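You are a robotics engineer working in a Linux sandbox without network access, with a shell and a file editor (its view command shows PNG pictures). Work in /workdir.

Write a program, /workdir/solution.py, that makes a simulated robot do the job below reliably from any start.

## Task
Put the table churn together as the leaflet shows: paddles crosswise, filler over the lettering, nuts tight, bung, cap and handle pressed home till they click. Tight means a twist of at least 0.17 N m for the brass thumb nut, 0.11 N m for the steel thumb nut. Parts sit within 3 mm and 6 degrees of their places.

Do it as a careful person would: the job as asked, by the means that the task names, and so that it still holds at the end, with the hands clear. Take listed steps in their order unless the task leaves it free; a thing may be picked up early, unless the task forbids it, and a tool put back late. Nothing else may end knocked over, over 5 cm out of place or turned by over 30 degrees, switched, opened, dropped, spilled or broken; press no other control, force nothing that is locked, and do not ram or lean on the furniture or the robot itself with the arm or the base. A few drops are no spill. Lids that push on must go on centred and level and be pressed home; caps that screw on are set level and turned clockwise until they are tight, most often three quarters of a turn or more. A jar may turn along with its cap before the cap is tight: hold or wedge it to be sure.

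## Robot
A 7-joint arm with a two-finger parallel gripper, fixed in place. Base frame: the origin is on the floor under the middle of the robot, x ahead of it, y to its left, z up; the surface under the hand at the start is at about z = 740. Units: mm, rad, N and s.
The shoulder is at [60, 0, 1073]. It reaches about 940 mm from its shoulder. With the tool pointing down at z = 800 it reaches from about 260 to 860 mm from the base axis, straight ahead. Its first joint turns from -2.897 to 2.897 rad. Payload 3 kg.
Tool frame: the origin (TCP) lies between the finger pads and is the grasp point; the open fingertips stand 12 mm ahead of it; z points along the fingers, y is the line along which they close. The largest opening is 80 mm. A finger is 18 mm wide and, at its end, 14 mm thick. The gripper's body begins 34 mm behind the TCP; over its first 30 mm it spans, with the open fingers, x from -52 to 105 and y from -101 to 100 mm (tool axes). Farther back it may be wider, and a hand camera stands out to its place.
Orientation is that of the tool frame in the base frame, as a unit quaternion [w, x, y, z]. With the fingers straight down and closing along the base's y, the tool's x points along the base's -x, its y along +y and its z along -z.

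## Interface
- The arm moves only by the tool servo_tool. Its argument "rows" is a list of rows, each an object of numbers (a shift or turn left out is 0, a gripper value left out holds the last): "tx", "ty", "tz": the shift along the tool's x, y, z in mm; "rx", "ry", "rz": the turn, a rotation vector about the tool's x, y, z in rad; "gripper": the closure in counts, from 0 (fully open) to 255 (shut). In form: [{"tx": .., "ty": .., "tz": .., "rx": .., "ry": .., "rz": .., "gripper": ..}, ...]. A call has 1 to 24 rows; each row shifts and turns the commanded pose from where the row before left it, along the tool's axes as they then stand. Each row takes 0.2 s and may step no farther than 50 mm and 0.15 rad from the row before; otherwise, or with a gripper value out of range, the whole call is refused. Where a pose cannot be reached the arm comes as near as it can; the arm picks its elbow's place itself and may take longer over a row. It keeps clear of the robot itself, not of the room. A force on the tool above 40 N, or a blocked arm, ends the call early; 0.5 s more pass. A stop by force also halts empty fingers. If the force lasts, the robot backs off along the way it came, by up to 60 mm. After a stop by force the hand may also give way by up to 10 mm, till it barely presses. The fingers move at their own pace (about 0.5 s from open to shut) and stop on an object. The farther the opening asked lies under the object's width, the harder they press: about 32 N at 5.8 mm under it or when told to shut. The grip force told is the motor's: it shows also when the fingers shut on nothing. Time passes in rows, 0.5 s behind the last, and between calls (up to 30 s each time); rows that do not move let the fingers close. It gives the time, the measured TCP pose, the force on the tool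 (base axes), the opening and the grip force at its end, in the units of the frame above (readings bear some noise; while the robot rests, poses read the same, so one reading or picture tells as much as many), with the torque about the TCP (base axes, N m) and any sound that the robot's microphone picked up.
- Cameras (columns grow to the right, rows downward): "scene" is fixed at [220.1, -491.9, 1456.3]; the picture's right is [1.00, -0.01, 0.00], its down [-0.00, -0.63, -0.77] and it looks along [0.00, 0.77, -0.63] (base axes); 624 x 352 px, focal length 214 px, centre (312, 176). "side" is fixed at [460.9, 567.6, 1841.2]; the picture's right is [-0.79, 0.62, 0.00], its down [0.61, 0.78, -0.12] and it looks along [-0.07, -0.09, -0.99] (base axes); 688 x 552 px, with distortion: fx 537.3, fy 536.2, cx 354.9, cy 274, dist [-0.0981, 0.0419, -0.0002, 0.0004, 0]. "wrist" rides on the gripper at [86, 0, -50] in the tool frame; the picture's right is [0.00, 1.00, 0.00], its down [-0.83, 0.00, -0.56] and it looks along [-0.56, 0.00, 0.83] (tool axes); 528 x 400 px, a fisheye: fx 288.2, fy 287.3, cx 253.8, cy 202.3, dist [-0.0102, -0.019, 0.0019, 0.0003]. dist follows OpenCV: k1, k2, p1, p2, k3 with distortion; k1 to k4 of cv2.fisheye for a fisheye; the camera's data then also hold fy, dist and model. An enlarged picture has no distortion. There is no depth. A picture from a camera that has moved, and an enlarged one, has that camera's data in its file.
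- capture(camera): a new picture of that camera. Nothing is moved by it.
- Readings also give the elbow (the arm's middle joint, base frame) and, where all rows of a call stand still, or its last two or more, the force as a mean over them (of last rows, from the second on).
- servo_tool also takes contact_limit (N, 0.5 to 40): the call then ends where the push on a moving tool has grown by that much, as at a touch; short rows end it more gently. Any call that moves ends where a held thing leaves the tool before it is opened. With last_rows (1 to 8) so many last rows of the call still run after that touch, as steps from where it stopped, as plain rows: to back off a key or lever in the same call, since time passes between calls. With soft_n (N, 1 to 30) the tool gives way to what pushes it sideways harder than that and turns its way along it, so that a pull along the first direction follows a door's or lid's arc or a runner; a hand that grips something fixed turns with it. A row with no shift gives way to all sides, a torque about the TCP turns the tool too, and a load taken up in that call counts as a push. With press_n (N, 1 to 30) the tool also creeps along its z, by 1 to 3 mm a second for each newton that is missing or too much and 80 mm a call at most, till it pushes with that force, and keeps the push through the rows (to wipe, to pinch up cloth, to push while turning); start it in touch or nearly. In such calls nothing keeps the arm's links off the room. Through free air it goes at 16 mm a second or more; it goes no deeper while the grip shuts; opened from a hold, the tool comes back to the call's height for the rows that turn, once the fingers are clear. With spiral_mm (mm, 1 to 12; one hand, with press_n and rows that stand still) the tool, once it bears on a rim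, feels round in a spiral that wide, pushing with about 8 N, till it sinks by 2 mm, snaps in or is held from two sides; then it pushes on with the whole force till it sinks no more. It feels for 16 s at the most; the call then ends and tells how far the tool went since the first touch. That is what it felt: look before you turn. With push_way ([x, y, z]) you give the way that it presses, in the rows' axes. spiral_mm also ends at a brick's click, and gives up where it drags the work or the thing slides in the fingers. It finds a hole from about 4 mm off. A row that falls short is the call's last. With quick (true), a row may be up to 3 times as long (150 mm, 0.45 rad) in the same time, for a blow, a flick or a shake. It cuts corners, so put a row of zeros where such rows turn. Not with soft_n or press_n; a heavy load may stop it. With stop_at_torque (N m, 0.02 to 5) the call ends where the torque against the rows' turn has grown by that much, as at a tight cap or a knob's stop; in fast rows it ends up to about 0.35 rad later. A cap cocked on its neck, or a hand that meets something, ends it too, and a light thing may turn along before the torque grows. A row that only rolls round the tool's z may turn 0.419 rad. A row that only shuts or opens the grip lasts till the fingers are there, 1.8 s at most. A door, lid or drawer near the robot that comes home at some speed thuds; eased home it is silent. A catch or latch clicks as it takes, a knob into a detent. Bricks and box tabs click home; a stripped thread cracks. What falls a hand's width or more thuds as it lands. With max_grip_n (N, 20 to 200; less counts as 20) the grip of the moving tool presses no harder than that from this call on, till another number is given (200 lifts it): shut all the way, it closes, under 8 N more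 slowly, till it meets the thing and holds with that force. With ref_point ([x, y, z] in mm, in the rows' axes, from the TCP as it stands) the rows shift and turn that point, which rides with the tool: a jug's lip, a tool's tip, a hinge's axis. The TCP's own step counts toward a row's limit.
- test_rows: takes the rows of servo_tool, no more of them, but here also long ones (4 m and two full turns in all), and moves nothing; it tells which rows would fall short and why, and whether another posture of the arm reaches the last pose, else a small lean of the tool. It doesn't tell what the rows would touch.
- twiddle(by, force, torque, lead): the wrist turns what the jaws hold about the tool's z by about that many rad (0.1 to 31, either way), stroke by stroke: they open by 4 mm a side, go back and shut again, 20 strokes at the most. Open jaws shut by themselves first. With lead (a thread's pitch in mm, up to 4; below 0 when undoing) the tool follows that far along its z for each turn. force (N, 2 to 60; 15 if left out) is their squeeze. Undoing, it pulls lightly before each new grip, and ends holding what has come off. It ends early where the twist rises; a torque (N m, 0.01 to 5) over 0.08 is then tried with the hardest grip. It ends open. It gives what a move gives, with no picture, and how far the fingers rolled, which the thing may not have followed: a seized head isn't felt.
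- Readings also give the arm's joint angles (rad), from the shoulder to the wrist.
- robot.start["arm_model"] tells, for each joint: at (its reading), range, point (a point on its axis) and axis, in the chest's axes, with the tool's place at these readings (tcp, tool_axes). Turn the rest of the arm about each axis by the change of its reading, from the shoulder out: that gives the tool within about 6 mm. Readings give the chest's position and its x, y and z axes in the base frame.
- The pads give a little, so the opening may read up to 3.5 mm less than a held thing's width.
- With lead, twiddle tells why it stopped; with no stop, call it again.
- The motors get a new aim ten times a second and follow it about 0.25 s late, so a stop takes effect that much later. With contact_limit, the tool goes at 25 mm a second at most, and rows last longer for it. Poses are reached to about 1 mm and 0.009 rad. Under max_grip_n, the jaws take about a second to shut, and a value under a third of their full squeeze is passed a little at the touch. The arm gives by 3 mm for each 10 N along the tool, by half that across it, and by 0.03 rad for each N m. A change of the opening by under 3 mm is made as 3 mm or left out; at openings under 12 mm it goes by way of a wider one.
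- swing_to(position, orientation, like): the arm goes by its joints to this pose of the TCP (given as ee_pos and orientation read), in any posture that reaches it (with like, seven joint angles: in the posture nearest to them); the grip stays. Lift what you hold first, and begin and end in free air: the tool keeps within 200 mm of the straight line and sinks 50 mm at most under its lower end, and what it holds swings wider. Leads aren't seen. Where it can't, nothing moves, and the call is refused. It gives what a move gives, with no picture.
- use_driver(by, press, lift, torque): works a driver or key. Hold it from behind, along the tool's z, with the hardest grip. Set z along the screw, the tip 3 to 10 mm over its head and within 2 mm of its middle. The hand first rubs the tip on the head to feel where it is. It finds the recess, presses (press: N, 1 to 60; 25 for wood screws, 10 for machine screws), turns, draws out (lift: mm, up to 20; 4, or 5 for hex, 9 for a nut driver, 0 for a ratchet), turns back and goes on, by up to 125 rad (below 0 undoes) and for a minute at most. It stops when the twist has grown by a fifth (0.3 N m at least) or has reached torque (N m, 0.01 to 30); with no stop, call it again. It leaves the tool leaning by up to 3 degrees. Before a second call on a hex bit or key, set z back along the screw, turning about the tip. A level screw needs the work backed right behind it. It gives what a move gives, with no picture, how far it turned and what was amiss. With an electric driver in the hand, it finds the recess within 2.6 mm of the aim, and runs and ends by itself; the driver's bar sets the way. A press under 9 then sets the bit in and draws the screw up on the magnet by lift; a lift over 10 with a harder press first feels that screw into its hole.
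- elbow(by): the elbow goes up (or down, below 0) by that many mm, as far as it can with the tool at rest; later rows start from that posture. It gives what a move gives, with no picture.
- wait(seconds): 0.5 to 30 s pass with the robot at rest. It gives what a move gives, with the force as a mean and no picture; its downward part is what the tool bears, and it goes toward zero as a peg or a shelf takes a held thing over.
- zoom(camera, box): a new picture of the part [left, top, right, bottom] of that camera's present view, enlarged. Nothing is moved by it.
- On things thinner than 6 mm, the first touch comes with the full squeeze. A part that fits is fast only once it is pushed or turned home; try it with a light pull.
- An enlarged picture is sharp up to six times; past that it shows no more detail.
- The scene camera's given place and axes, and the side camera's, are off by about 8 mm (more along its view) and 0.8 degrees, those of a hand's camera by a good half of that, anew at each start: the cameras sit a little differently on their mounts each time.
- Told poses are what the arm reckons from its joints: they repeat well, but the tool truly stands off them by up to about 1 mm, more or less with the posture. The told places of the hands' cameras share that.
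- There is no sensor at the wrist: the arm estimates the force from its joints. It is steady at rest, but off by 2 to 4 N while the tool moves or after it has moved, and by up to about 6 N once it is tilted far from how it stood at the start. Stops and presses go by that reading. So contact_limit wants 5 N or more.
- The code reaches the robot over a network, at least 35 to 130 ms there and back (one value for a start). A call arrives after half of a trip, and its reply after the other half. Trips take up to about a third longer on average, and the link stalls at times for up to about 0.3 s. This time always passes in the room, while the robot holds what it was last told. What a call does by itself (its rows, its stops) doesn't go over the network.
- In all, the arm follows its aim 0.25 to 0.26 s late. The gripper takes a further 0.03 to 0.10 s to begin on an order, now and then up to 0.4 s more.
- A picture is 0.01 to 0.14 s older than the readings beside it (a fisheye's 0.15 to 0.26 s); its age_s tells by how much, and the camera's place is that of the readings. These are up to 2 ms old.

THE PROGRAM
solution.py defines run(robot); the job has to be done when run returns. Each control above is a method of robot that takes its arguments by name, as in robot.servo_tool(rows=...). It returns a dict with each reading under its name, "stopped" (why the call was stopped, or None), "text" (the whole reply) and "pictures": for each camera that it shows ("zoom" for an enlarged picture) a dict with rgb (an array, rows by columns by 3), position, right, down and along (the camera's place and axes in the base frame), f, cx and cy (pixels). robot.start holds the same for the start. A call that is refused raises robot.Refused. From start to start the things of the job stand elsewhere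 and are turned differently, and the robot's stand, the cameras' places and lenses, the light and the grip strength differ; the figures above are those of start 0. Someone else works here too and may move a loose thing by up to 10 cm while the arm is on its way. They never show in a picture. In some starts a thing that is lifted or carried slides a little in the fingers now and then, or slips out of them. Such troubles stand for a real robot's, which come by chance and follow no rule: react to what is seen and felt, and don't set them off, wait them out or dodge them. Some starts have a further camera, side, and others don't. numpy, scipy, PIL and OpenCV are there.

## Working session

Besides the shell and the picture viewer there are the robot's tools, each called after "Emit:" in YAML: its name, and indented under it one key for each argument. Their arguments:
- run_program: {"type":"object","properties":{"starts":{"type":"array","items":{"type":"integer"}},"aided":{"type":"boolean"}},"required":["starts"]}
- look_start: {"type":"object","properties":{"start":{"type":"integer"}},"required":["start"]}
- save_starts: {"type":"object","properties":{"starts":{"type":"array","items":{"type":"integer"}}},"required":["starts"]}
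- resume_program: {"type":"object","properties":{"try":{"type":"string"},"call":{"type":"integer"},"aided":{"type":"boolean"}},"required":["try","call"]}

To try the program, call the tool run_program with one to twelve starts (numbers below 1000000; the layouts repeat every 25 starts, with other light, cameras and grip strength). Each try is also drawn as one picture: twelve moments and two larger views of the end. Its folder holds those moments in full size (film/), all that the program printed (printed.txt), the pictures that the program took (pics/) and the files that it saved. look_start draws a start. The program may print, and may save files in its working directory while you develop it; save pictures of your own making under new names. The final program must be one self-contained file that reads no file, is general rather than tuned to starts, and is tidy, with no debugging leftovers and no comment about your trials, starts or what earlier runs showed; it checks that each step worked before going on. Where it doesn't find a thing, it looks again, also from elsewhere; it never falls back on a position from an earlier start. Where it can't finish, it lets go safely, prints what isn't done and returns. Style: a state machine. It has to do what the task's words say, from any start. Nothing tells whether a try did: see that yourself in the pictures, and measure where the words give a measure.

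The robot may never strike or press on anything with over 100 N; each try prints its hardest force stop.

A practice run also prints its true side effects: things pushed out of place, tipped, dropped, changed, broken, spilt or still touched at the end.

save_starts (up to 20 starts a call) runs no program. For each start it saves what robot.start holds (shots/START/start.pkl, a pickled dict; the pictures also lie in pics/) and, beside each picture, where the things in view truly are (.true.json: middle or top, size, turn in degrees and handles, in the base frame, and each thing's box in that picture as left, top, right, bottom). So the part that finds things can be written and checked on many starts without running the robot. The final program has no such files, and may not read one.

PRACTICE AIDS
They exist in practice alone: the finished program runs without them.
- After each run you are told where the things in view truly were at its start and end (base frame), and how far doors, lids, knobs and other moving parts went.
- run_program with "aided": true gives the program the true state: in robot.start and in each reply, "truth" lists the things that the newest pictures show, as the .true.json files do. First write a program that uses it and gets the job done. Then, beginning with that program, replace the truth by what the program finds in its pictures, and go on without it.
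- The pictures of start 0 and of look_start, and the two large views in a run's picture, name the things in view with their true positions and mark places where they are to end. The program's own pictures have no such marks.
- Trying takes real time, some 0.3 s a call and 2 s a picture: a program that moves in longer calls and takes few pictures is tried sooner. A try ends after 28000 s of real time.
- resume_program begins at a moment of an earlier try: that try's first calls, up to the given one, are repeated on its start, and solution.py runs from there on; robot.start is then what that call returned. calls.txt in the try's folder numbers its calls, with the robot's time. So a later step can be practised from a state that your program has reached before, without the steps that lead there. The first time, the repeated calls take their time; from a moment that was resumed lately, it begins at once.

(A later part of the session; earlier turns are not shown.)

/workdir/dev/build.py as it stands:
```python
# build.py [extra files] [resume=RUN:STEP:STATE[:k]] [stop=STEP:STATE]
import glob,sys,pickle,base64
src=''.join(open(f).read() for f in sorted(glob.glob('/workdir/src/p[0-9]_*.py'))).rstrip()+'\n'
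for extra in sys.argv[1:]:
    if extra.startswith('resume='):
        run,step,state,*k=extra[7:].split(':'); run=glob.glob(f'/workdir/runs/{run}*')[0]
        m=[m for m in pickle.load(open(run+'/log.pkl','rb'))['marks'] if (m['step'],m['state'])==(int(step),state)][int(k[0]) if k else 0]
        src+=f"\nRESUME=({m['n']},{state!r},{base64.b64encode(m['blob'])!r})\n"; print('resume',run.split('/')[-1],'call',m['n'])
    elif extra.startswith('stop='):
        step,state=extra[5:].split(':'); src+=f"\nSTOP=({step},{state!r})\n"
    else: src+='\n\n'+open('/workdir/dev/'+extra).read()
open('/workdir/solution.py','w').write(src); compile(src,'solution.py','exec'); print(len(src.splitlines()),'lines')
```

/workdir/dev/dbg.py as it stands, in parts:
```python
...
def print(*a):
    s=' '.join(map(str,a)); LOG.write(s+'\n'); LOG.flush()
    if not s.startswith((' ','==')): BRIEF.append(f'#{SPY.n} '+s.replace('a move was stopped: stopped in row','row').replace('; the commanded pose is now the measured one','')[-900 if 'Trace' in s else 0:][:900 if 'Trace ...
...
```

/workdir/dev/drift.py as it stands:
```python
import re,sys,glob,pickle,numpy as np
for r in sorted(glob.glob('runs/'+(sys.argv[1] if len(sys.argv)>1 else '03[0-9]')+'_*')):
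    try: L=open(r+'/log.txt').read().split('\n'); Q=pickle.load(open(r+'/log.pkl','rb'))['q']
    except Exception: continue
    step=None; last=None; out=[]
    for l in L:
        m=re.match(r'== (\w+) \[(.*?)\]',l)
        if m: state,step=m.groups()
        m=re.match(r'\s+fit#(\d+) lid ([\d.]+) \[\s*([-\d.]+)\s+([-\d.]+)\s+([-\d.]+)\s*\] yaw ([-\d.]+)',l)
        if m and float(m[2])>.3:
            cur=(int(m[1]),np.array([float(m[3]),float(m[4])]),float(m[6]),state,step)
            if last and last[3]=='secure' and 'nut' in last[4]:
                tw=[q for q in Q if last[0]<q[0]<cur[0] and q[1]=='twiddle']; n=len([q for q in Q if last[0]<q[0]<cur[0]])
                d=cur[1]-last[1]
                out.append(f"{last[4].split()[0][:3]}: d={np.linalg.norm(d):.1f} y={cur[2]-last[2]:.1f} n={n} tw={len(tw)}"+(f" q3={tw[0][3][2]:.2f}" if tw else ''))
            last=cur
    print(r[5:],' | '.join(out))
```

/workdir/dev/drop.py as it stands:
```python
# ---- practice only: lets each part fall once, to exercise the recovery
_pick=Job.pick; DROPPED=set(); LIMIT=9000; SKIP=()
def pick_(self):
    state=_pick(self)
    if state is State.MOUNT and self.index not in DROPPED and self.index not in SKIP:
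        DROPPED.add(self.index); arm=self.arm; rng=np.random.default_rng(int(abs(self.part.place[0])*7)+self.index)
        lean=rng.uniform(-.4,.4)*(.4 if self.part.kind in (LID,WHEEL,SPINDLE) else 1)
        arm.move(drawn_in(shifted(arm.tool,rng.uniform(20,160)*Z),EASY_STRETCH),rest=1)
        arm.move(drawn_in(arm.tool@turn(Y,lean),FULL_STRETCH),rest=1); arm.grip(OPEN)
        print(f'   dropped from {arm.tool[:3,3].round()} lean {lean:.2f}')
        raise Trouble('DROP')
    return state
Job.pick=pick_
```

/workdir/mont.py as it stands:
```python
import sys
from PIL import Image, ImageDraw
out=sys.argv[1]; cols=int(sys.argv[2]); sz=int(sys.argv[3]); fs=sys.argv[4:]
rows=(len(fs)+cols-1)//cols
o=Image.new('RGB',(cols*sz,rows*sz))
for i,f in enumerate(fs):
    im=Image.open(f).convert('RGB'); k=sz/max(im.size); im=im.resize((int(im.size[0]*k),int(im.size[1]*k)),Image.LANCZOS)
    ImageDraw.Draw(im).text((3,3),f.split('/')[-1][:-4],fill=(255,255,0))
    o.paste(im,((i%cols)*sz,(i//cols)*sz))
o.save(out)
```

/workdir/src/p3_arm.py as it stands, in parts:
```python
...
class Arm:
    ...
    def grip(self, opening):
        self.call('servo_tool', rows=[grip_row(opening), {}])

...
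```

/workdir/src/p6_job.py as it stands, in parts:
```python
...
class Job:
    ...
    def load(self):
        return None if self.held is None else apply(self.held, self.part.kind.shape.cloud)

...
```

Emit:
run_program:
  starts: [31,32,34,40,45,64]
  aided: true

```text
start 31: the program ran to its end; ended at 1722 s after 726 calls; force stops 0; side effects: none; picture: runs/035_start31/film.png
truly, at the start (base frame, mm): churn crock middle [425.0, 477.0, 804.0], turned 24.0 degrees; churn spindle middle [315.0, 613.0, 821.0], turned -40.0 degrees; churn paddle middle [69.0, 646.0, 752.0], turned -160.0 degrees; churn paddle middle [199.0, 459.0, 752.0], turned -112.0 degrees; paddle collar middle [291.0, 391.0, 747.0], turned 159.0 degrees; churn lid middle [751.0, 291.0, 767.0], turned 70.0 degrees; churn pinion middle [88.0, 536.0, 750.0], turned -87.0 degrees; crank wheel middle [545.0, 332.0, 760.0], turned -19.0 degrees; brass thumb nut middle [247.0, 654.0, 747.0], turned 97.0 degrees; brass thumb nut middle [280.0, 537.0, 747.0], turned -99.0 degrees; spindle cap middle [193.0, 557.0, 748.0], turned -138.0 degrees; steel thumb nut middle [436.0, 273.0, 746.0], turned -123.0 degrees; crank handle middle [537.0, 110.0, 750.0], turned 174.0 degrees; filler bung middle [373.0, 283.0, 752.0], turned -165.0 degrees
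truly, at the end (base frame, mm): churn crock middle [421.0, 472.0, 804.0], turned 22.0 degrees; churn spindle middle [421.0, 471.0, 824.0], turned -36.0 degrees; churn paddle middle [421.0, 470.0, 820.0], turned -36.0 degrees; churn paddle middle [421.0, 472.0, 782.0], turned -127.0 degrees; paddle collar middle [422.0, 471.0, 801.0], turned 180.0 degrees; churn lid middle [421.0, 471.0, 867.0], turned 21.0 degrees; churn pinion middle [421.0, 470.0, 872.0], turned -40.0 degrees; crank wheel middle [404.0, 513.0, 882.0], turned -38.0 degrees; brass thumb nut middle [349.0, 443.0, 859.0], turned -18.0 degrees; brass thumb nut middle [494.0, 501.0, 859.0], turned -77.0 degrees; spindle cap middle [422.0, 470.0, 897.0], turned -139.0 degrees; steel thumb nut middle [404.0, 514.0, 889.0], turned -68.0 degrees; crank handle middle [426.0, 497.0, 907.0], turned -70.0 degrees; filler bung middle [434.0, 437.0, 852.0], turned -114.0 degrees; table churn leaflet middle [613.0, 672.0, 873.0], turned -40.0 degrees; spindle holder middle [318.0, 615.0, 749.0], turned -55.0 degrees
#177 second paddle: the part is not where it was seen
#564 LEANED
#709 LEANED
#726 The churn is put together. wall=1941 rss=342

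start 32: the program ran to its end; ended at 1797 s after 763 calls; force stops 0; side effects: none; picture: runs/035_start32/film.png
truly, at the start (base frame, mm): churn crock middle [515.0, 460.0, 804.0], turned 116.0 degrees; churn spindle middle [364.0, 613.0, 821.0], turned -28.0 degrees; churn paddle middle [252.0, 554.0, 752.0], turned 20.0 degrees; churn paddle middle [24.0, 610.0, 752.0], turned 22.0 degrees; paddle collar middle [363.0, 289.0, 747.0], turned -135.0 degrees; churn lid middle [648.0, 232.0, 767.0], turned -130.0 degrees; churn pinion middle [306.0, 413.0, 750.0], turned -156.0 degrees; crank wheel middle [733.0, 31.0, 760.0], turned 32.0 degrees; brass thumb nut middle [331.0, 363.0, 747.0], turned -62.0 degrees; brass thumb nut middle [392.0, 224.0, 747.0], turned 151.0 degrees; spindle cap middle [360.0, 747.0, 748.0], turned 147.0 degrees; steel thumb nut middle [676.0, 409.0, 746.0], turned 53.0 degrees; crank handle middle [432.0, 191.0, 750.0], turned 46.0 degrees; filler bung middle [403.0, 390.0, 752.0], turned -167.0 degrees; spindle holder middle [367.0, 617.0, 749.0], turned -43.0 degrees; table churn leaflet middle [662.0, 636.0, 873.0], turned -41.0 degrees
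truly, at the end (base frame, mm): churn crock middle [513.0, 458.0, 804.0], turned 115.0 degrees; churn spindle middle [514.0, 459.0, 824.0], turned -41.0 degrees; churn paddle middle [513.0, 458.0, 782.0], turned 140.0 degrees; churn paddle middle [514.0, 458.0, 820.0], turned -130.0 degrees; paddle collar middle [514.0, 458.0, 801.0], turned -99.0 degrees; churn lid middle [514.0, 458.0, 867.0], turned 115.0 degrees; churn pinion middle [515.0, 459.0, 872.0], turned 136.0 degrees; crank wheel middle [472.0, 439.0, 882.0], turned 58.0 degrees; brass thumb nut middle [546.0, 388.0, 859.0], turned -99.0 degrees; brass thumb nut middle [481.0, 529.0, 859.0], turned -154.0 degrees; spindle cap middle [515.0, 460.0, 897.0], turned -153.0 degrees; steel thumb nut middle [472.0, 439.0, 889.0], turned 78.0 degrees; crank handle middle [487.0, 462.0, 907.0], turned -45.0 degrees; filler bung middle [547.0, 474.0, 852.0], turned -172.0 degrees; table churn leaflet middle [662.0, 636.0, 873.0], turned -41.0 degrees; spindle holder middle [367.0, 616.0, 749.0], turned -43.0 degrees
#299 second brass nut: the part is not where it was seen
#578 LEANED
#746 LEANED
#763 The churn is put together. wall=1972 rss=328

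start 34: the program ran to its end; ended at 1882 s after 814 calls; force stops 0; side effects: none; picture: runs/035_start34/film.png
truly, at the start (base frame, mm): churn crock middle [543.0, 291.0, 804.0], turned -144.0 degrees; churn spindle middle [549.0, 556.0, 821.0], turned -7.0 degrees; churn paddle middle [191.0, 542.0, 752.0], turned -138.0 degrees; churn paddle middle [309.0, 491.0, 752.0], turned 98.0 degrees; paddle collar middle [621.0, 513.0, 747.0], turned 58.0 degrees; churn lid middle [847.0, 296.0, 767.0], turned 71.0 degrees; churn pinion middle [439.0, 667.0, 750.0], turned -77.0 degrees; crank wheel middle [711.0, 158.0, 760.0], turned -109.0 degrees; brass thumb nut middle [369.0, 547.0, 747.0], turned -2.0 degrees; brass thumb nut middle [703.0, 372.0, 747.0], turned 155.0 degrees; spindle cap middle [405.0, 569.0, 748.0], turned -47.0 degrees; steel thumb nut middle [450.0, 196.0, 746.0], turned -47.0 degrees; crank handle middle [724.0, 15.0, 750.0], turned 114.0 degrees; filler bung middle [672.0, 49.0, 752.0], turned 84.0 degrees
truly, at the end (base frame, mm): churn crock middle [541.0, 297.0, 804.0], turned -149.0 degrees; churn spindle middle [540.0, 297.0, 824.0], turned -29.0 degrees; churn paddle middle [541.0, 296.0, 820.0], turned -29.0 degrees; churn paddle middle [540.0, 297.0, 782.0], turned 61.0 degrees; paddle collar middle [540.0, 297.0, 801.0], turned 75.0 degrees; churn lid middle [541.0, 297.0, 867.0], turned -149.0 degrees; churn pinion middle [540.0, 297.0, 872.0], turned -34.0 degrees; crank wheel middle [564.0, 257.0, 882.0], turned 154.0 degrees; brass thumb nut middle [474.0, 257.0, 859.0], turned -57.0 degrees; brass thumb nut middle [608.0, 337.0, 859.0], turned 73.0 degrees; spindle cap middle [540.0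, 297.0, 897.0], turned -26.0 degrees; steel thumb nut middle [565.0, 257.0, 889.0], turned -129.0 degrees; crank handle middle [540.0, 269.0, 907.0], turned -68.0 degrees; filler bung middle [522.0, 328.0, 852.0], turned 174.0 degrees; spindle holder middle [550.0, 560.0, 749.0], turned -22.0 degrees; table churn leaflet middle [716.0, 643.0, 873.0], turned -47.0 degrees
#532 LEANED
#654 handle: the part has slipped out of the fingers
#703 handle: the part has slipped out of the fingers
#796 LEANED
#814 The churn is put together. wall=2012 rss=348

start 40: the program ran to its end; ended at 1816 s after 768 calls; force stops 0; side effects: none; picture: runs/035_start40/film.png
truly, at the start (base frame, mm): churn crock middle [502.0, 399.0, 804.0], turned -78.0 degrees; churn spindle middle [426.0, 583.0, 821.0], turned -34.0 degrees; churn paddle middle [398.0, 750.0, 752.0], turned -87.0 degrees; churn paddle middle [205.0, 606.0, 752.0], turned -50.0 degrees; paddle collar middle [495.0, 220.0, 747.0], turned 62.0 degrees; churn lid middle [915.0, 106.0, 767.0], turned 74.0 degrees; churn pinion middle [320.0, 363.0, 750.0], turned 127.0 degrees; crank wheel middle [648.0, 255.0, 760.0], turned -138.0 degrees; brass thumb nut middle [403.0, 506.0, 747.0], turned 148.0 degrees; brass thumb nut middle [639.0, 81.0, 747.0], turned -49.0 degrees; spindle cap middle [157.0, 543.0, 748.0], turned -107.0 degrees; steel thumb nut middle [813.0, 238.0, 746.0], turned -15.0 degrees; crank handle middle [661.0, 163.0, 750.0], turned -24.0 degrees; filler bung middle [675.0, 457.0, 752.0], turned -150.0 degrees; spindle holder middle [430.0, 586.0, 749.0], turned -49.0 degrees
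truly, at the end (base frame, mm): churn crock middle [477.0, 400.0, 804.0], turned -97.0 degrees; churn spindle middle [476.0, 400.0, 824.0], turned 20.0 degrees; churn paddle middle [476.0, 400.0, 820.0], turned -160.0 degrees; churn paddle middle [477.0, 399.0, 782.0], turned -70.0 degrees; paddle collar middle [476.0, 400.0, 801.0], turned 96.0 degrees; churn lid middle [477.0, 399.0, 867.0], turned -97.0 degrees; churn pinion middle [476.0, 400.0, 872.0], turned 105.0 degrees; crank wheel middle [522.0, 393.0, 882.0], turned -154.0 degrees; brass thumb nut middle [486.0, 477.0, 859.0], turned -163.0 degrees; brass thumb nut middle [467.0, 322.0, 859.0], turned 100.0 degrees; spindle cap middle [476.0, 400.0, 897.0], turned -109.0 degrees; steel thumb nut middle [523.0, 394.0, 889.0], turned -16.0 degrees; crank handle middle [498.0, 382.0, 907.0], turned -31.0 degrees; filler bung middle [440.0, 404.0, 852.0], turned 41.0 degrees; spindle holder middle [429.0, 586.0, 749.0], turned -49.0 degrees; table churn leaflet middle [712.0, 677.0, 873.0], turned -48.0 degrees
#430 bung: the part is not where it was seen
#601 LEANED
#751 LEANED
#768 The churn is put together. wall=2041 rss=341

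start 45: the program ran to its end; ended at 1867 s after 803 calls; force stops 0; side effects: none; picture: runs/035_start45/film.png
truly, at the start (base frame, mm): churn crock middle [611.0, -95.0, 804.0], turned 89.0 degrees; churn spindle middle [648.0, 53.0, 821.0], turned -69.0 degrees; churn paddle middle [651.0, 247.0, 752.0], turned -66.0 degrees; churn paddle middle [459.0, 50.0, 752.0], turned 54.0 degrees; paddle collar middle [653.0, 163.0, 747.0], turned -24.0 degrees; churn lid middle [716.0, -313.0, 767.0], turned -77.0 degrees; churn pinion middle [564.0, 303.0, 750.0], turned 133.0 degrees; crank wheel middle [753.0, -78.0, 760.0], turned -78.0 degrees; brass thumb nut middle [542.0, 73.0, 747.0], turned -3.0 degrees; brass thumb nut middle [481.0, -416.0, 747.0], turned -168.0 degrees; spindle cap middle [762.0, 75.0, 748.0], turned -98.0 degrees; steel thumb nut middle [474.0, -351.0, 746.0], turned 12.0 degrees; crank handle middle [539.0, -479.0, 750.0], turned 172.0 degrees; filler bung middle [489.0, 258.0, 752.0], turned -90.0 degrees; spindle holder middle [653.0, 53.0, 749.0], turned -84.0 degrees
truly, at the end (base frame, mm): churn crock middle [565.0, -101.0, 804.0], turned 88.0 degrees; churn spindle middle [566.0, -101.0, 824.0], turned -66.0 degrees; churn paddle middle [565.0, -101.0, 820.0], turned -156.0 degrees; churn paddle middle [565.0, -101.0, 782.0], turned 114.0 degrees; paddle collar middle [566.0, -101.0, 801.0], turned -36.0 degrees; churn lid middle [566.0, -102.0, 867.0], turned 88.0 degrees; churn pinion middle [567.0, -101.0, 872.0], turned 111.0 degrees; crank wheel middle [520.0, -100.0, 882.0], turned 22.0 degrees; brass thumb nut middle [568.0, -23.0, 859.0], turned -104.0 degrees; brass thumb nut middle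 [562.0, -179.0, 859.0], turned 81.0 degrees; spindle cap middle [568.0, -101.0, 897.0], turned -79.0 degrees; steel thumb nut middle [520.0, -100.0, 889.0], turned 51.0 degrees; crank handle middle [545.0, -90.0, 907.0], turned -142.0 degrees; filler bung middle [603.0, -103.0, 852.0], turned -152.0 degrees; spindle holder middle [652.0, 53.0, 749.0], turned -84.0 degrees; table churn leaflet middle [911.0, -65.0, 873.0], turned -90.0 degrees
#88 spindle: the churn is not where it was seen
#437 pinion: the part has slipped out of the fingers
#624 LEANED
#786 LEANED
#803 The churn is put together. wall=2022 rss=340

start 64: the program ran to its end; ended at 1673 s after 704 calls; force stops 0; side effects: none; picture: runs/035_start64/film.png
truly, at the start (base frame, mm): churn crock middle [614.0, 395.0, 804.0], turned -119.0 degrees; churn spindle middle [502.0, 584.0, 821.0], turned 4.0 degrees; churn paddle middle [447.0, 493.0, 752.0], turned 109.0 degrees; churn paddle middle [254.0, 508.0, 752.0], turned 60.0 degrees; paddle collar middle [451.0, 657.0, 747.0], turned 106.0 degrees; churn lid middle [808.0, 217.0, 767.0], turned -52.0 degrees; churn pinion middle [395.0, 290.0, 750.0], turned 0.0 degrees; crank wheel middle [632.0, 168.0, 760.0], turned 106.0 degrees; brass thumb nut middle [485.0, 712.0, 747.0], turned 104.0 degrees; brass thumb nut middle [512.0, 282.0, 747.0], turned -2.0 degrees; spindle cap middle [412.0, 439.0, 748.0], turned -169.0 degrees; steel thumb nut middle [689.0, 107.0, 746.0], turned -92.0 degrees; crank handle middle [428.0, 224.0, 750.0], turned 91.0 degrees; filler bung middle [669.0, 260.0, 752.0], turned 147.0 degrees
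truly, at the end (base frame, mm): churn crock middle [608.0, 405.0, 804.0], turned -121.0 degrees; churn spindle middle [608.0, 405.0, 824.0], turned -2.0 degrees; churn paddle middle [608.0, 405.0, 820.0], turned -3.0 degrees; churn paddle middle [608.0, 405.0, 782.0], turned 88.0 degrees; paddle collar middle [608.0, 405.0, 801.0], turned 87.0 degrees; churn lid middle [608.0, 405.0, 867.0], turned -121.0 degrees; churn pinion middle [607.0, 405.0, 872.0], turned 83.0 degrees; crank wheel middle [647.0, 381.0, 882.0], turned 172.0 degrees; brass thumb nut middle [649.0, 471.0, 859.0], turned 113.0 degrees; brass thumb nut middle [567.0, 338.0, 859.0], turned 8.0 degrees; spindle cap middle [607.0, 406.0, 897.0], turned -149.0 degrees; steel thumb nut middle [648.0, 381.0, 889.0], turned -108.0 degrees; crank handle middle [621.0, 385.0, 907.0], turned 38.0 degrees; filler bung middle [577.0, 424.0, 852.0], turned -169.0 degrees; table churn leaflet middle [771.0, 570.0, 873.0], turned -39.0 degrees; spindle holder middle [502.0, 587.0, 749.0], turned -11.0 degrees
#540 LEANED
#687 LEANED
#704 The churn is put together. wall=1905 rss=355
```

```bash
cd /workdir; for r in runs/035_*; do echo $r; grep -E "^   lean|== centre|LEANED" $r/log.txt | cut -c1-40 | sed 's/   lean //; s/== centre_spindle.*/CENTRE/' | tr '\n' ' '; echo; done; python3 dev/drift.py 035; grep -c "" runs/035_start34/log.txt; grep -nE "slipped" -B12 -A3 runs/035_start34/log.txt | cut -c1-200
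```

```text
runs/035_start31
[-0.1 -0.4  0. ] LEANED [-1.2  2.6  0. ] CENTRE [-0.5 -0.2  0. ] [-0.1 -0.9  0. ] LEANED [-0.8  1.3  0. ] 
runs/035_start32
[0.6 0.1 0. ] LEANED [-3.1 -1.5  0. ] CENTRE [ 0.5 -0.   0. ] [ 0.7 -0.1  0. ] LEANED [-1.2 -1.5  0. ] 
runs/035_start34
[ 0.7 -0.2  0. ] LEANED [ 1.8 -2.3  0. ] CENTRE [ 0.7 -0.1  0. ] [ 0.6 -0.3  0. ] LEANED [ 0.7 -1.   0. ] 
runs/035_start40
[ 0.2 -0.1  0. ] LEANED [3.  0.4 0. ] CENTRE [0.9 0.1 0. ] [-0.8 -1.2  0. ] LEANED [ 1.1 -1.1  0. ] 
runs/035_start45
[ 0.5 -0.2  0. ] LEANED [-3.5 -0.3  0. ] CENTRE [-0.5 -0.2  0. ] [ 1.2 -0.7  0. ] LEANED [-2.  -0.8  0. ] 
runs/035_start64
[0.4 0.2 0. ] LEANED [ 2.7 -0.9  0. ] CENTRE [0.2 1.1 0. ] [ 0.  -0.2  0. ] LEANED [ 1.1 -0.7  0. ] 
035_start31 fir: d=1.8 y=0.8 n=26 tw=0 | sec: d=1.3 y=0.2 n=36 tw=5 q3=0.23 | sec: d=0.8 y=-0.4 n=18 tw=4 q3=0.11 | ste: d=2.9 y=-3.3 n=39 tw=5 q3=0.30
035_start32 fir: d=1.1 y=-0.7 n=26 tw=0 | sec: d=1.7 y=1.3 n=37 tw=5 q3=0.14 | sec: d=1.0 y=0.1 n=20 tw=5 q3=0.19 | ste: d=2.6 y=-2.3 n=42 tw=6 q3=-0.00
035_start34 fir: d=2.9 y=-2.7 n=28 tw=0 | sec: d=3.2 y=-3.3 n=36 tw=5 q3=-0.33 | sec: d=0.5 y=0.1 n=20 tw=5 q3=0.04 | ste: d=1.4 y=-1.6 n=42 tw=5 q3=0.14
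035_start40 fir: d=0.8 y=0.3 n=26 tw=0 | sec: d=1.1 y=0.0 n=2 tw=0 | sec: d=1.7 y=-1.2 n=36 tw=5 q3=0.23 | sec: d=0.6 y=-0.3 n=16 tw=3 q3=0.27 | ste: d=1.2 y=-1.2 n=42 tw=6 q3=-0.02
035_start45 fir: d=2.0 y=0.3 n=26 tw=0 | sec: d=3.7 y=3.8 n=35 tw=4 q3=-0.23 | sec: d=1.4 y=-0.6 n=18 tw=4 q3=-0.02 | ste: d=1.1 y=-1.6 n=38 tw=5 q3=-0.12
035_start64 fir: d=0.9 y=0.0 n=26 tw=0 | sec: d=5.0 y=-3.5 n=36 tw=5 q3=-0.24 | sec: d=1.0 y=0.2 n=21 tw=5 q3=0.06 | ste: d=1.2 y=-1.2 n=39 tw=5 q3=-0.16
404
326-   #632 twiddle {'by': 1.5, 'force': 25.0, 'torque': 0.1595, 'lead': 0.05}  p=[566.3, 250.8, 898.4] F=[0.3, 0.1, -0.5] M=[-0.05, -0.21, -0.03] w=32.3 {'fingers rolled': 0.035, 'strokes': 2} the tw
327-== check [steel nut] call 633 t=1541 wall=1754
328-   fit#638 lid 0.75 [543.26 291.07 839.7 ] yaw -150.5 tilt 0.0 (0.3s)
329-   fit#638 cap 0.73 [542.7  291.33 887.83] yaw -0.0 tilt 0.0 (0.1s)
330-   lean [ 0.6 -0.3  0. ]
331-   fit#640 steel nut 0.71 [566.12 250.49 881.64] yaw -90.5 tilt 0.8 (0.3s)
332-   check steel nut [ 0.56  0.21 -1.07] yaw 0.0 tilt 0.8
333-== restage [handle] call 643 t=1553 wall=1763
334-   #644 servo_tool  [159] p=[582.4, 254.0, 989.1] F=[-1.6, 1.7, -1.1] M=[-0.25, -0.32, 0.13] w=29.3  
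335-   fit#647 handle 0.65 [715.59  32.96 746.84] yaw -64.8 tilt 84.6 (0.2s)
336-   #653 servo_tool  [255] p=[728.2, 3.5, 757.3] F=[-0.5, -0.1, 0.8] M=[-0.06, -0.09, -0.02] w=19.4  
337-   #654 servo_tool {'contact_limit': 12}  p=[728.1, 2.9, 780.5] F=[-0.7, 0.4, -0.2] M=[-0.18, -0.34, 0.04] w=0.0  stopped in row 8: the held thing left the tool; the commanded pose is now the meas
338:handle: the part has slipped out of the fingers
339-== recover [handle] call 654 t=1576 wall=1777
340-   #655 wait {'seconds': 1.5}  p=[728.1, 2.9, 780.4] F=[-0.6, 0.5, -0.5] M=[-0.16, -0.33, 0.05] w=0.0  
341-   #656 servo_tool  [159] p=[728.1, 2.9, 780.4] F=[-0.6, 0.5, -0.5] M=[-0.17, -0.33, 0.04] w=30.0  
342-== survey [handle] call 657 t=1583 wall=1781
343-   #658 servo_tool  [0] p=[728.0, 3.1, 880.3] F=[-0.4, -0.2, -0.2] M=[0.03, -0.24, 0.09] w=80.0  
344-   #660 swing_to {'q': [0.204, 0.052, -0.202, 1.955, 0.01, 1.134, -0.806]}  p=[629.9, 2.9, 1090.1] F=[-0.8, 2.2, -0.7] M=[-0.16, -0.22, 0.08] w=80.0  
345-   fit#687 lid 0.70 [543.63 290.69 839.54] yaw -150.5 tilt 0.0 (0.3s)
346-   patch#690 A=1224 [723.  15.] ('crank handle', 0) [ 0.42  0.26 -0.8 ] handle=0.59/t1.5 0.4s
347-== restage [handle] call 690 t=1641 wall=1821
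348-   #691 servo_tool  [159] p=[683.2, -24.0, 1035.8] F=[-0.8, 2.6, -1.9] M=[-0.23, -0.27, 0.21] w=30.4  
349-   fit#694 handle 0.70 [714.25  33.66 746.51] yaw -64.7 tilt 83.8 (0.2s)
350-   #700 servo_tool  [255] p=[725.6, 3.5, 756.8] F=[-1.7, -2.0, 0.5] M=[0.1, -0.16, -0.02] w=19.6  
351-   #703 servo_tool   p=[697.9, 12.9, 803.0] F=[-0.2, -0.4, 1.0] M=[-0.04, -0.1, 0.11] w=0.0  stopped in row 11: the held thing left the tool; the commanded pose is now the measured one
352:handle: the part has slipped out of the fingers
353-== recover [handle] call 703 t=1671 wall=1841
354-   #704 wait {'seconds': 1.5}  p=[697.9, 12.9, 803.0] F=[1.0, -0.4, 0.6] M=[0.02, -0.03, 0.23] w=0.0  
355-   #705 servo_tool  [159] p=[697.9, 12.9, 803.1] F=[0.9, -0.4, 0.6] M=[0.0, -0.02, 0.22] w=30.0  
```

View /workdir/runs/035_start45/film.png

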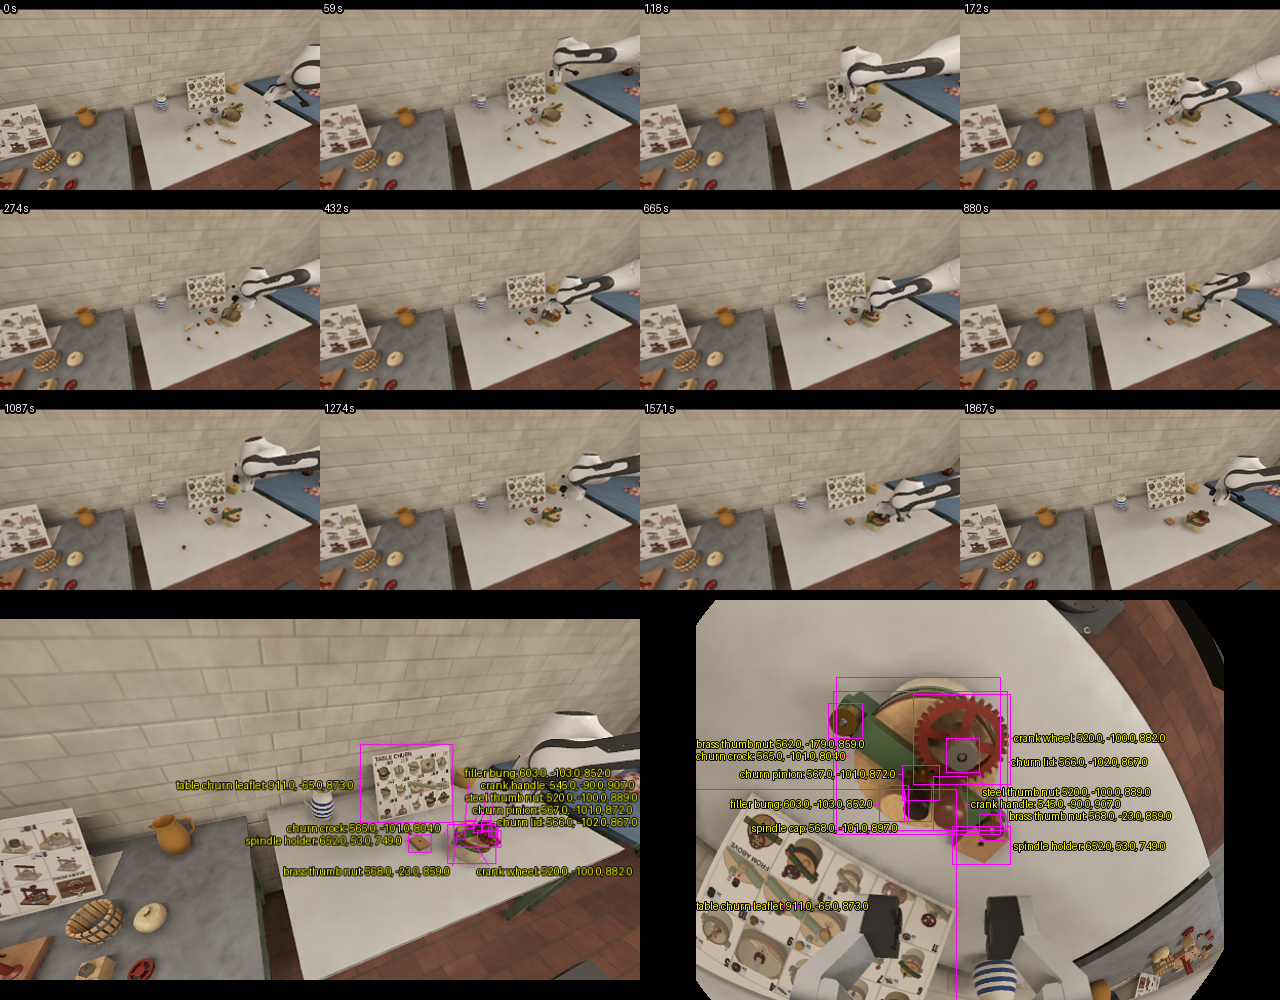

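```bash
cd /workdir; for r in runs/02[7-9]_* runs/03[02345]_*; do [ -f $r/log.txt ] && python3 - $r <<'E'
import sys,re
r=sys.argv[1]; L=open(r+'/log.txt').read().split('\n'); st=''; grip=None
for i,l in enumerate(L):
    if l.startswith('=='): st=l
    m=re.match(r'\s+#(\d+) servo_tool  \[255\] p=\[(.*?)\]',l)
    if m: grip=(int(m[1]),eval(m[2]))
    if 'left the tool' in l:
        m=re.match(r'\s+#(\d+) .*? p=\[(.*?)\]',l); p=eval(m[2])
        print(r[5:],st.split(' call')[0],'calls after grip',int(m[1])-grip[0],'up',round(p[2]-grip[1][2]),'aside',round(((p[0]-grip[1][0])**2+(p[1]-grip[1][1])**2)**.5))
E
done; grep -nE "^==|^[a-z]" runs/035_start40/log.txt | head -60 | cut -c1-100 | grep -E "shift|not|slip"; python3 - <<'E'
import re
for l in open('/workdir/runs/035_start40/log.txt'):
    m=re.match(r'\s+fit#(\d+) (lid|crock) ([\d.]+) \[(.*?)\] yaw ([-\d.]+)',l)
    if m: print(m[1],m[2],m[3],[round(float(x)) for x in m[4].split()],m[5],end=' | ')
E
```

```text
028_start9 == pick [lid] calls after grip 1 up 28 aside 1
029_start10 == mount [handle] calls after grip 3 up 183 aside 116
029_start2 == mount [second brass nut] calls after grip 2 up 115 aside 1
029_start8 == pick [spindle] calls after grip 1 up 30 aside 1
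030_start8 == mount [lid] calls after grip 2 up 169 aside 1
032_start12 == mount [first paddle] calls after grip 3 up 179 aside 88
032_start14 == recover [second brass nut] calls after grip 15 up 212 aside 20
034_start30 == mount [second brass nut] calls after grip 2 up 119 aside 0
035_start34 == restage [handle] calls after grip 1 up 23 aside 1
035_start34 == restage [handle] calls after grip 3 up 46 aside 29
035_start45 == mount [pinion] calls after grip 2 up 178 aside 0
203:bung: the part is not where it was seen
79 crock 0.53 [500, 398, 739] 102.9 | 90 crock 0.55 [501, 400, 739] -77.7 | 103 crock 0.71 [501, 399, 740] -77.7 | 120 crock 0.58 [501, 399, 740] -77.8 | 135 crock 0.69 [501, 400, 740] -77.7 | 152 crock 0.59 [501, 399, 740] -77.8 | 167 crock 0.71 [501, 400, 740] -77.7 | 199 crock 0.58 [502, 399, 739] -77.6 | 214 crock 0.67 [501, 399, 740] -77.7 | 228 lid 0.64 [915, 106, 739] 73.7 | 234 lid 0.55 [819, 34, 767] 91.9 | 246 lid 0.64 [818, 37, 739] 95.4 | 256 lid 0.63 [436, 462, 916] -77.8 | 254 crock 0.64 [501, 399, 739] -77.7 | 270 lid 0.68 [501, 399, 840] -77.9 | 273 lid 0.61 [500, 399, 841] -77.8 | 288 lid 0.54 [501, 398, 840] -77.9 | 300 lid 0.68 [500, 398, 840] -78.0 | 327 lid 0.66 [501, 397, 839] -77.7 | 343 lid 0.58 [501, 397, 839] -77.8 | 357 lid 0.13 [489, 394, 840] -89.4 | 360 lid 0.66 [480, 399, 840] -95.2 | 363 lid 0.72 [481, 399, 840] -95.2 | 400 lid 0.70 [479, 398, 840] -96.4 | 417 lid 0.72 [479, 398, 840] -96.7 | 467 lid 0.65 [479, 397, 840] -96.7 | 484 lid 0.59 [479, 398, 840] -96.7 | 498 lid 0.72 [479, 398, 839] -96.6 | 514 lid 0.56 [479, 398, 839] -96.6 | 529 lid 0.68 [479, 398, 839] -96.7 | 546 lid 0.68 [479, 398, 839] -96.6 | 561 lid 0.72 [479, 398, 840] -96.7 | 577 lid 0.68 [479, 398, 839] -96.6 | 591 lid 0.68 [479, 398, 840] -96.7 | 604 lid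 0.65 [478, 398, 840] -96.4 | 616 lid 0.69 [478, 397, 840] -96.4 | 634 lid 0.65 [478, 398, 840] -96.4 | 646 lid 0.71 [478, 398, 840] -96.3 | 689 lid 0.73 [479, 399, 840] -97.5 | 726 lid 0.55 [479, 399, 840] -97.5 | 741 lid 0.71 [479, 399, 840] -97.6 | 754 lid 0.63 [476, 399, 840] -97.1 | Traceback (most recent call last):
  File "<stdin>", line 8, in <module>
TypeError: 'NoneType' object is not subscriptable
Traceback (most recent call last):
  File "<stdin>", line 8, in <module>
TypeError: 'NoneType' object is not subscriptable
Traceback (most recent call last):
  File "<stdin>", line 8, in <module>
TypeError: 'NoneType' object is not subscriptable
Traceback (most recent call last):
  File "<stdin>", line 8, in <module>
TypeError: 'NoneType' object is not subscriptable
Traceback (most recent call last):
  File "<stdin>", line 8, in <module>
TypeError: 'NoneType' object is not subscriptable
```

```bash
cd /workdir; grep -nE "#3(2[7-9]|[3-5][0-9]|6[0-5]) |^==.*call 3[2-6]" runs/035_start40/log.txt | cut -c1-210; python3 - <<'E'
import pickle
L=pickle.load(open('/workdir/runs/035_start40/log.pkl','rb'))
for q in L['q']:
    if 340<=q[0]<=360: print(q[0],q[1],q[2],q[5])
for n in sorted(L['views']):
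    if 335<n<364: print(n,[(t['name'],t['centre'],t['yaw']) for t in L['views'][n]['truth'] if t['name'] in('churn crock','churn lid','brass thumb nut')])
E
```

```text
146:== check [first brass nut] call 324 t=724 wall=727
147:   fit#327 lid 0.66 [500.72 397.45 839.32] yaw -77.7 tilt 0.0 (0.3s)
148:   fit#330 brass nut 0.54 [516.59 321.57 851.85] yaw 72.3 tilt 0.6 (0.3s)
150:== pick [second brass nut] call 332 t=737 wall=736
151:   #333 servo_tool  [155] p=[502.5, 306.3, 960.3] F=[-1.5, -0.4, -1.0] M=[0.15, -0.2, -0.01] w=32.2  
152:   fit#336 brass nut 0.58 [401.62 505.97 739.54] yaw 0.0 tilt 0.0 (0.2s)
153:   fit#336 brass nut 0.18 [403.55 505.56 754.12] yaw 98.1 tilt 180.0 (0.1s)
154:   #339 servo_tool  [255] p=[401.8, 506.2, 755.6] F=[-1.1, -0.4, -0.3] M=[0.0, -0.15, 0.12] w=22.0  
155:== mount [second brass nut] call 340 t=755 wall=748
156:   fit#345 brass nut 0.68 [513.58 480.17 885.25] yaw 117.5 tilt 0.1 (0.1s)
158:   fit#343 lid 0.58 [500.59 397.03 839.14] yaw -77.8 tilt 0.1 (0.3s)
159:   #350 servo_tool {'contact_limit': 7}  p=[485.2, 474.3, 882.1] F=[-0.5, -0.6, 0.9] M=[0.01, -0.14, 0.1] w=22.0  stopped in row 9: TOUCH
160:   #351 servo_tool {'contact_limit': 13}  p=[485.4, 474.4, 881.7] F=[-0.7, -0.7, -0.1] M=[-0.02, -0.12, 0.07] w=22.0  stopped in row 8: TOUCH
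161:   #352 servo_tool {'press_n': 8.0, 'spiral_mm': 4.0, 'push_way': [-0.0, -0.0, 1.0]}  p=[486.6, 479.2, 872.8] F=[-9.0, 5.6, 5.8] M=[0.1, -0.12, -0.4] w=21.6 {'the tool went since the first touch': [0.9, 4.6
163:   #353 servo_tool  [155] p=[486.5, 479.4, 872.7] F=[-1.3, 0.6, 0.0] M=[0.1, -0.16, -0.03] w=31.6  
164:== secure [second brass nut] call 354 t=796 wall=827
165:   fit#357 lid 0.13 [488.58 393.95 840.05] yaw -89.4 tilt 0.0 (0.3s)
166:   fit#360 lid 0.66 [479.76 399.31 839.86] yaw -95.2 tilt 0.0 (5.9s)
167:   fit#363 lid 0.72 [480.54 398.54 839.68] yaw -95.2 tilt 0.0 (0.3s)
168:   #364 servo_tool  [152] p=[469.6, 422.8, 996.5] F=[-0.5, -1.1, 1.8] M=[0.2, -0.22, -0.09] w=31.6  
340 servo_tool [401.7, 505.5, 785.4] 754.8
341 servo_tool [401.6, 506.2, 901.4] 756.9
342 servo_tool [454.3, 467.5, 901.3] 761.9
344 servo_tool [513.5, 480.0, 901.4] 763.9
347 servo_tool [484.7, 475.3, 901.8] 766.2
348 servo_tool [484.8, 473.5, 892.2] 768.2
349 servo_tool [485.3, 474.5, 886.4] 770.1
350 servo_tool [485.2, 474.3, 882.1] 772.5
351 servo_tool [485.4, 474.4, 881.7] 774.6
352 servo_tool [486.6, 479.2, 872.8] 792.3
353 servo_tool [486.5, 479.4, 872.7] 793.9
354 servo_tool [490.5, 474.9, 905.4] 795.7
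355 servo_tool [489.2, 475.0, 994.8] 797.5
356 servo_tool [490.9, 420.9, 995.6] 800.0
358 servo_tool [490.5, 421.3, 1144.7] 802.4
359 servo_tool [495.0, 406.7, 1144.8] 804.4
336 [('churn crock', [501.0, 398.0, 804.0], -78.0), ('churn lid', [501.0, 397.0, 867.0], -78.0), ('brass thumb nut', [403.0, 506.0, 747.0], 148.0), ('brass thumb nut', [517.0, 321.0, 860.0], -29.0)]
343 [('churn crock', [501.0, 398.0, 804.0], -78.0), ('churn lid', [501.0, 397.0, 867.0], -78.0), ('brass thumb nut', [454.0, 468.0, 893.0], -95.0), ('brass thumb nut', [517.0, 321.0, 860.0], -29.0)]
345 [('churn crock', [501.0, 398.0, 804.0], -78.0), ('churn lid', [501.0, 397.0, 867.0], -78.0), ('brass thumb nut', [514.0, 481.0, 893.0], -94.0), ('brass thumb nut', [517.0, 321.0, 860.0], -29.0)]
346 [('churn crock', [501.0, 398.0, 804.0], -78.0), ('churn lid', [501.0, 397.0, 867.0], -78.0), ('brass thumb nut', [514.0, 481.0, 893.0], -94.0), ('brass thumb nut', [517.0, 321.0, 860.0], -29.0)]
357 [('churn crock', [481.0, 399.0, 804.0], -95.0), ('churn lid', [481.0, 399.0, 867.0], -95.0), ('brass thumb nut', [487.0, 477.0, 865.0], -109.0), ('brass thumb nut', [474.0, 322.0, 860.0], -44.0)]
360 [('churn crock', [481.0, 399.0, 804.0], -95.0), ('churn lid', [481.0, 399.0, 867.0], -95.0), ('brass thumb nut', [487.0, 477.0, 865.0], -109.0), ('brass thumb nut', [474.0, 322.0, 860.0], -44.0)]
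363 [('churn crock', [481.0, 399.0, 804.0], -95.0), ('churn lid', [481.0, 399.0, 867.0], -95.0), ('brass thumb nut', [487.0, 477.0, 865.0], -109.0), ('brass thumb nut', [474.0, 322.0, 860.0], -44.0)]
```

```bash
cd /workdir; for r in runs/029_* runs/03[0245]_*; do awk -v r=${r:5} '/^==/{st=$0} /spiral_mm/{match($0,/first touch.: \[[^]]*\]/); split(st,a," call"); print r, a[1], substr($0,RSTART+13,RLENGTH-13)}' $r/log.txt; done; sed -n 155,163p runs/035_start40/log.txt | cut -c1-330
```

```text
029_start10 == mount [second brass nut]  [-0.2, -0.2, -8.3]
029_start10 == mount [pinion]  [-1.7, -1.1, -20.7]
029_start10 == mount [steel nut]  [5.8, -9.1, -0.1]
029_start19 == mount [first brass nut]  [-0.1, -0.9, -8.8]
030_start20 == mount [first brass nut]  [4.0, 1.9, -1.0]
030_start20 == mount [second brass nut]  [-2.2, -1.9, -10.0]
030_start22 == mount [first brass nut]  [4.6, -6.7, -0.2]
030_start23 == mount [steel nut]  [8.3, -5.2, -0.4]
030_start8 == mount [first brass nut]  [-0.2, -1.4, -9.4]
034_start26 == mount [second brass nut]  [-0.4, 0.3, -8.8]
035_start32 == mount [second brass nut]  [-1.0, -0.7, -8.9]
035_start40 == mount [second brass nut]  [0.9, 4.6, -0.8]
035_start45 == mount [first brass nut]  [-2.1, -2.6, -10.2]
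== mount [second brass nut] call 340 t=755 wall=748
   fit#345 brass nut 0.68 [513.58 480.17 885.25] yaw 117.5 tilt 0.1 (0.1s)
   held True [  0.13  -0.17 -16.15] yaw 14.6 tilt 0.2 rot [-0.003 -0.001  0.   ] moved [-0.24  0.2  -0.01]
   fit#343 lid 0.58 [500.59 397.03 839.14] yaw -77.8 tilt 0.1 (0.3s)
   #350 servo_tool {'contact_limit': 7}  p=[485.2, 474.3, 882.1] F=[-0.5, -0.6, 0.9] M=[0.01, -0.14, 0.1] w=22.0  stopped in row 9: TOUCH
   #351 servo_tool {'contact_limit': 13}  p=[485.4, 474.4, 881.7] F=[-0.7, -0.7, -0.1] M=[-0.02, -0.12, 0.07] w=22.0  stopped in row 8: TOUCH
   #352 servo_tool {'press_n': 8.0, 'spiral_mm': 4.0, 'push_way': [-0.0, -0.0, 1.0]}  p=[486.6, 479.2, 872.8] F=[-9.0, 5.6, 5.8] M=[0.1, -0.12, -0.4] w=21.6 {'the tool went since the first touch': [0.9, 4.6, -0.8]} 
   proud [ 1.6  4.7 -0.3]
   #353 servo_tool  [155] p=[486.5, 479.4, 872.7] F=[-1.3, 0.6, 0.0] M=[0.1, -0.16, -0.03] w=31.6  
```

```bash
cd /workdir; python3 mont.py dev/m.png 3 420 runs/035_start40/f0343_lid.jpg runs/035_start40/f0346_lid.jpg runs/035_start40/f0345_brass.jpg; grep -n "def stud_shape" -A10 src/p1_shapes.py; grep -n "def nut_shape" -A12 src/p1_shapes.py; grep -n "STUD_X\|STUD_TOP" src/p1_shapes.py
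```

```text
278:def stud_shape():
279-    shape = Shape(0.8, Round(2.95, (-16, -0.7)))
280-    shape.skin((2.95, -14), (2.95, -1.5))
281-    return shape
282-
283-
284-@lru_cache(maxsize=None)
285-def hand_shape(opening):
286-    """The gripper and its camera in the tool frame, with the edges of the finger pads."""
287-    blocks = [Block((-22, 22), (-104, 104), (-48, -34)), Block((-33, 33), (-104, 104), (-100, -48))]
288-    for side in (-1, 1):
206:def nut_shape(radius, height):
207-    shape = Shape(1.0, Round(radius, (3, height), bores=(Round(3.28, THROUGH),)), Round(6.65, (0, 3.5), bores=(Round(4.2, THROUGH),)))
208-    shape.ring(radius, height)
209-    shape.ring(radius, 3)
210-    shape.skin((radius, 3.5), (radius, height - 0.5))
211-    shape.pitch = 0.6
212-    for ring in ((3.28, height), (3.28, 0.85), (4.2, 0), (6.65, 0), (7.15, 0.5)):
213-        shape.ring(*ring)
214-    return shape
215-
216-
217-def bung_shape():
218-    shape = Shape(1.3, Round(13.9, (7.9, 23.4)), Round(9.42, (0, 8.4)))
117:STUD_X, STUD_TOP, RIM, BEARING_TOP = 78.0, 128.0, 98.2, 25.8
125:    studs = [Round(2.95, (98, STUD_TOP - 0.7), x) for x in (-STUD_X, STUD_X)]
134:        shape.skin((2.95, 101), (2.95, STUD_TOP - 2), x=side * STUD_X)
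196:        shape.ring(3.7, LUG_TOP, x=side * STUD_X)
```

```bash
cd /workdir/dev; sed -i 's/SKIP=()/SKIP=(0,1,2,3,4,5,6)/' drop.py; python3 build.py dbg.py drop.py
```

```text
2258 lines
```

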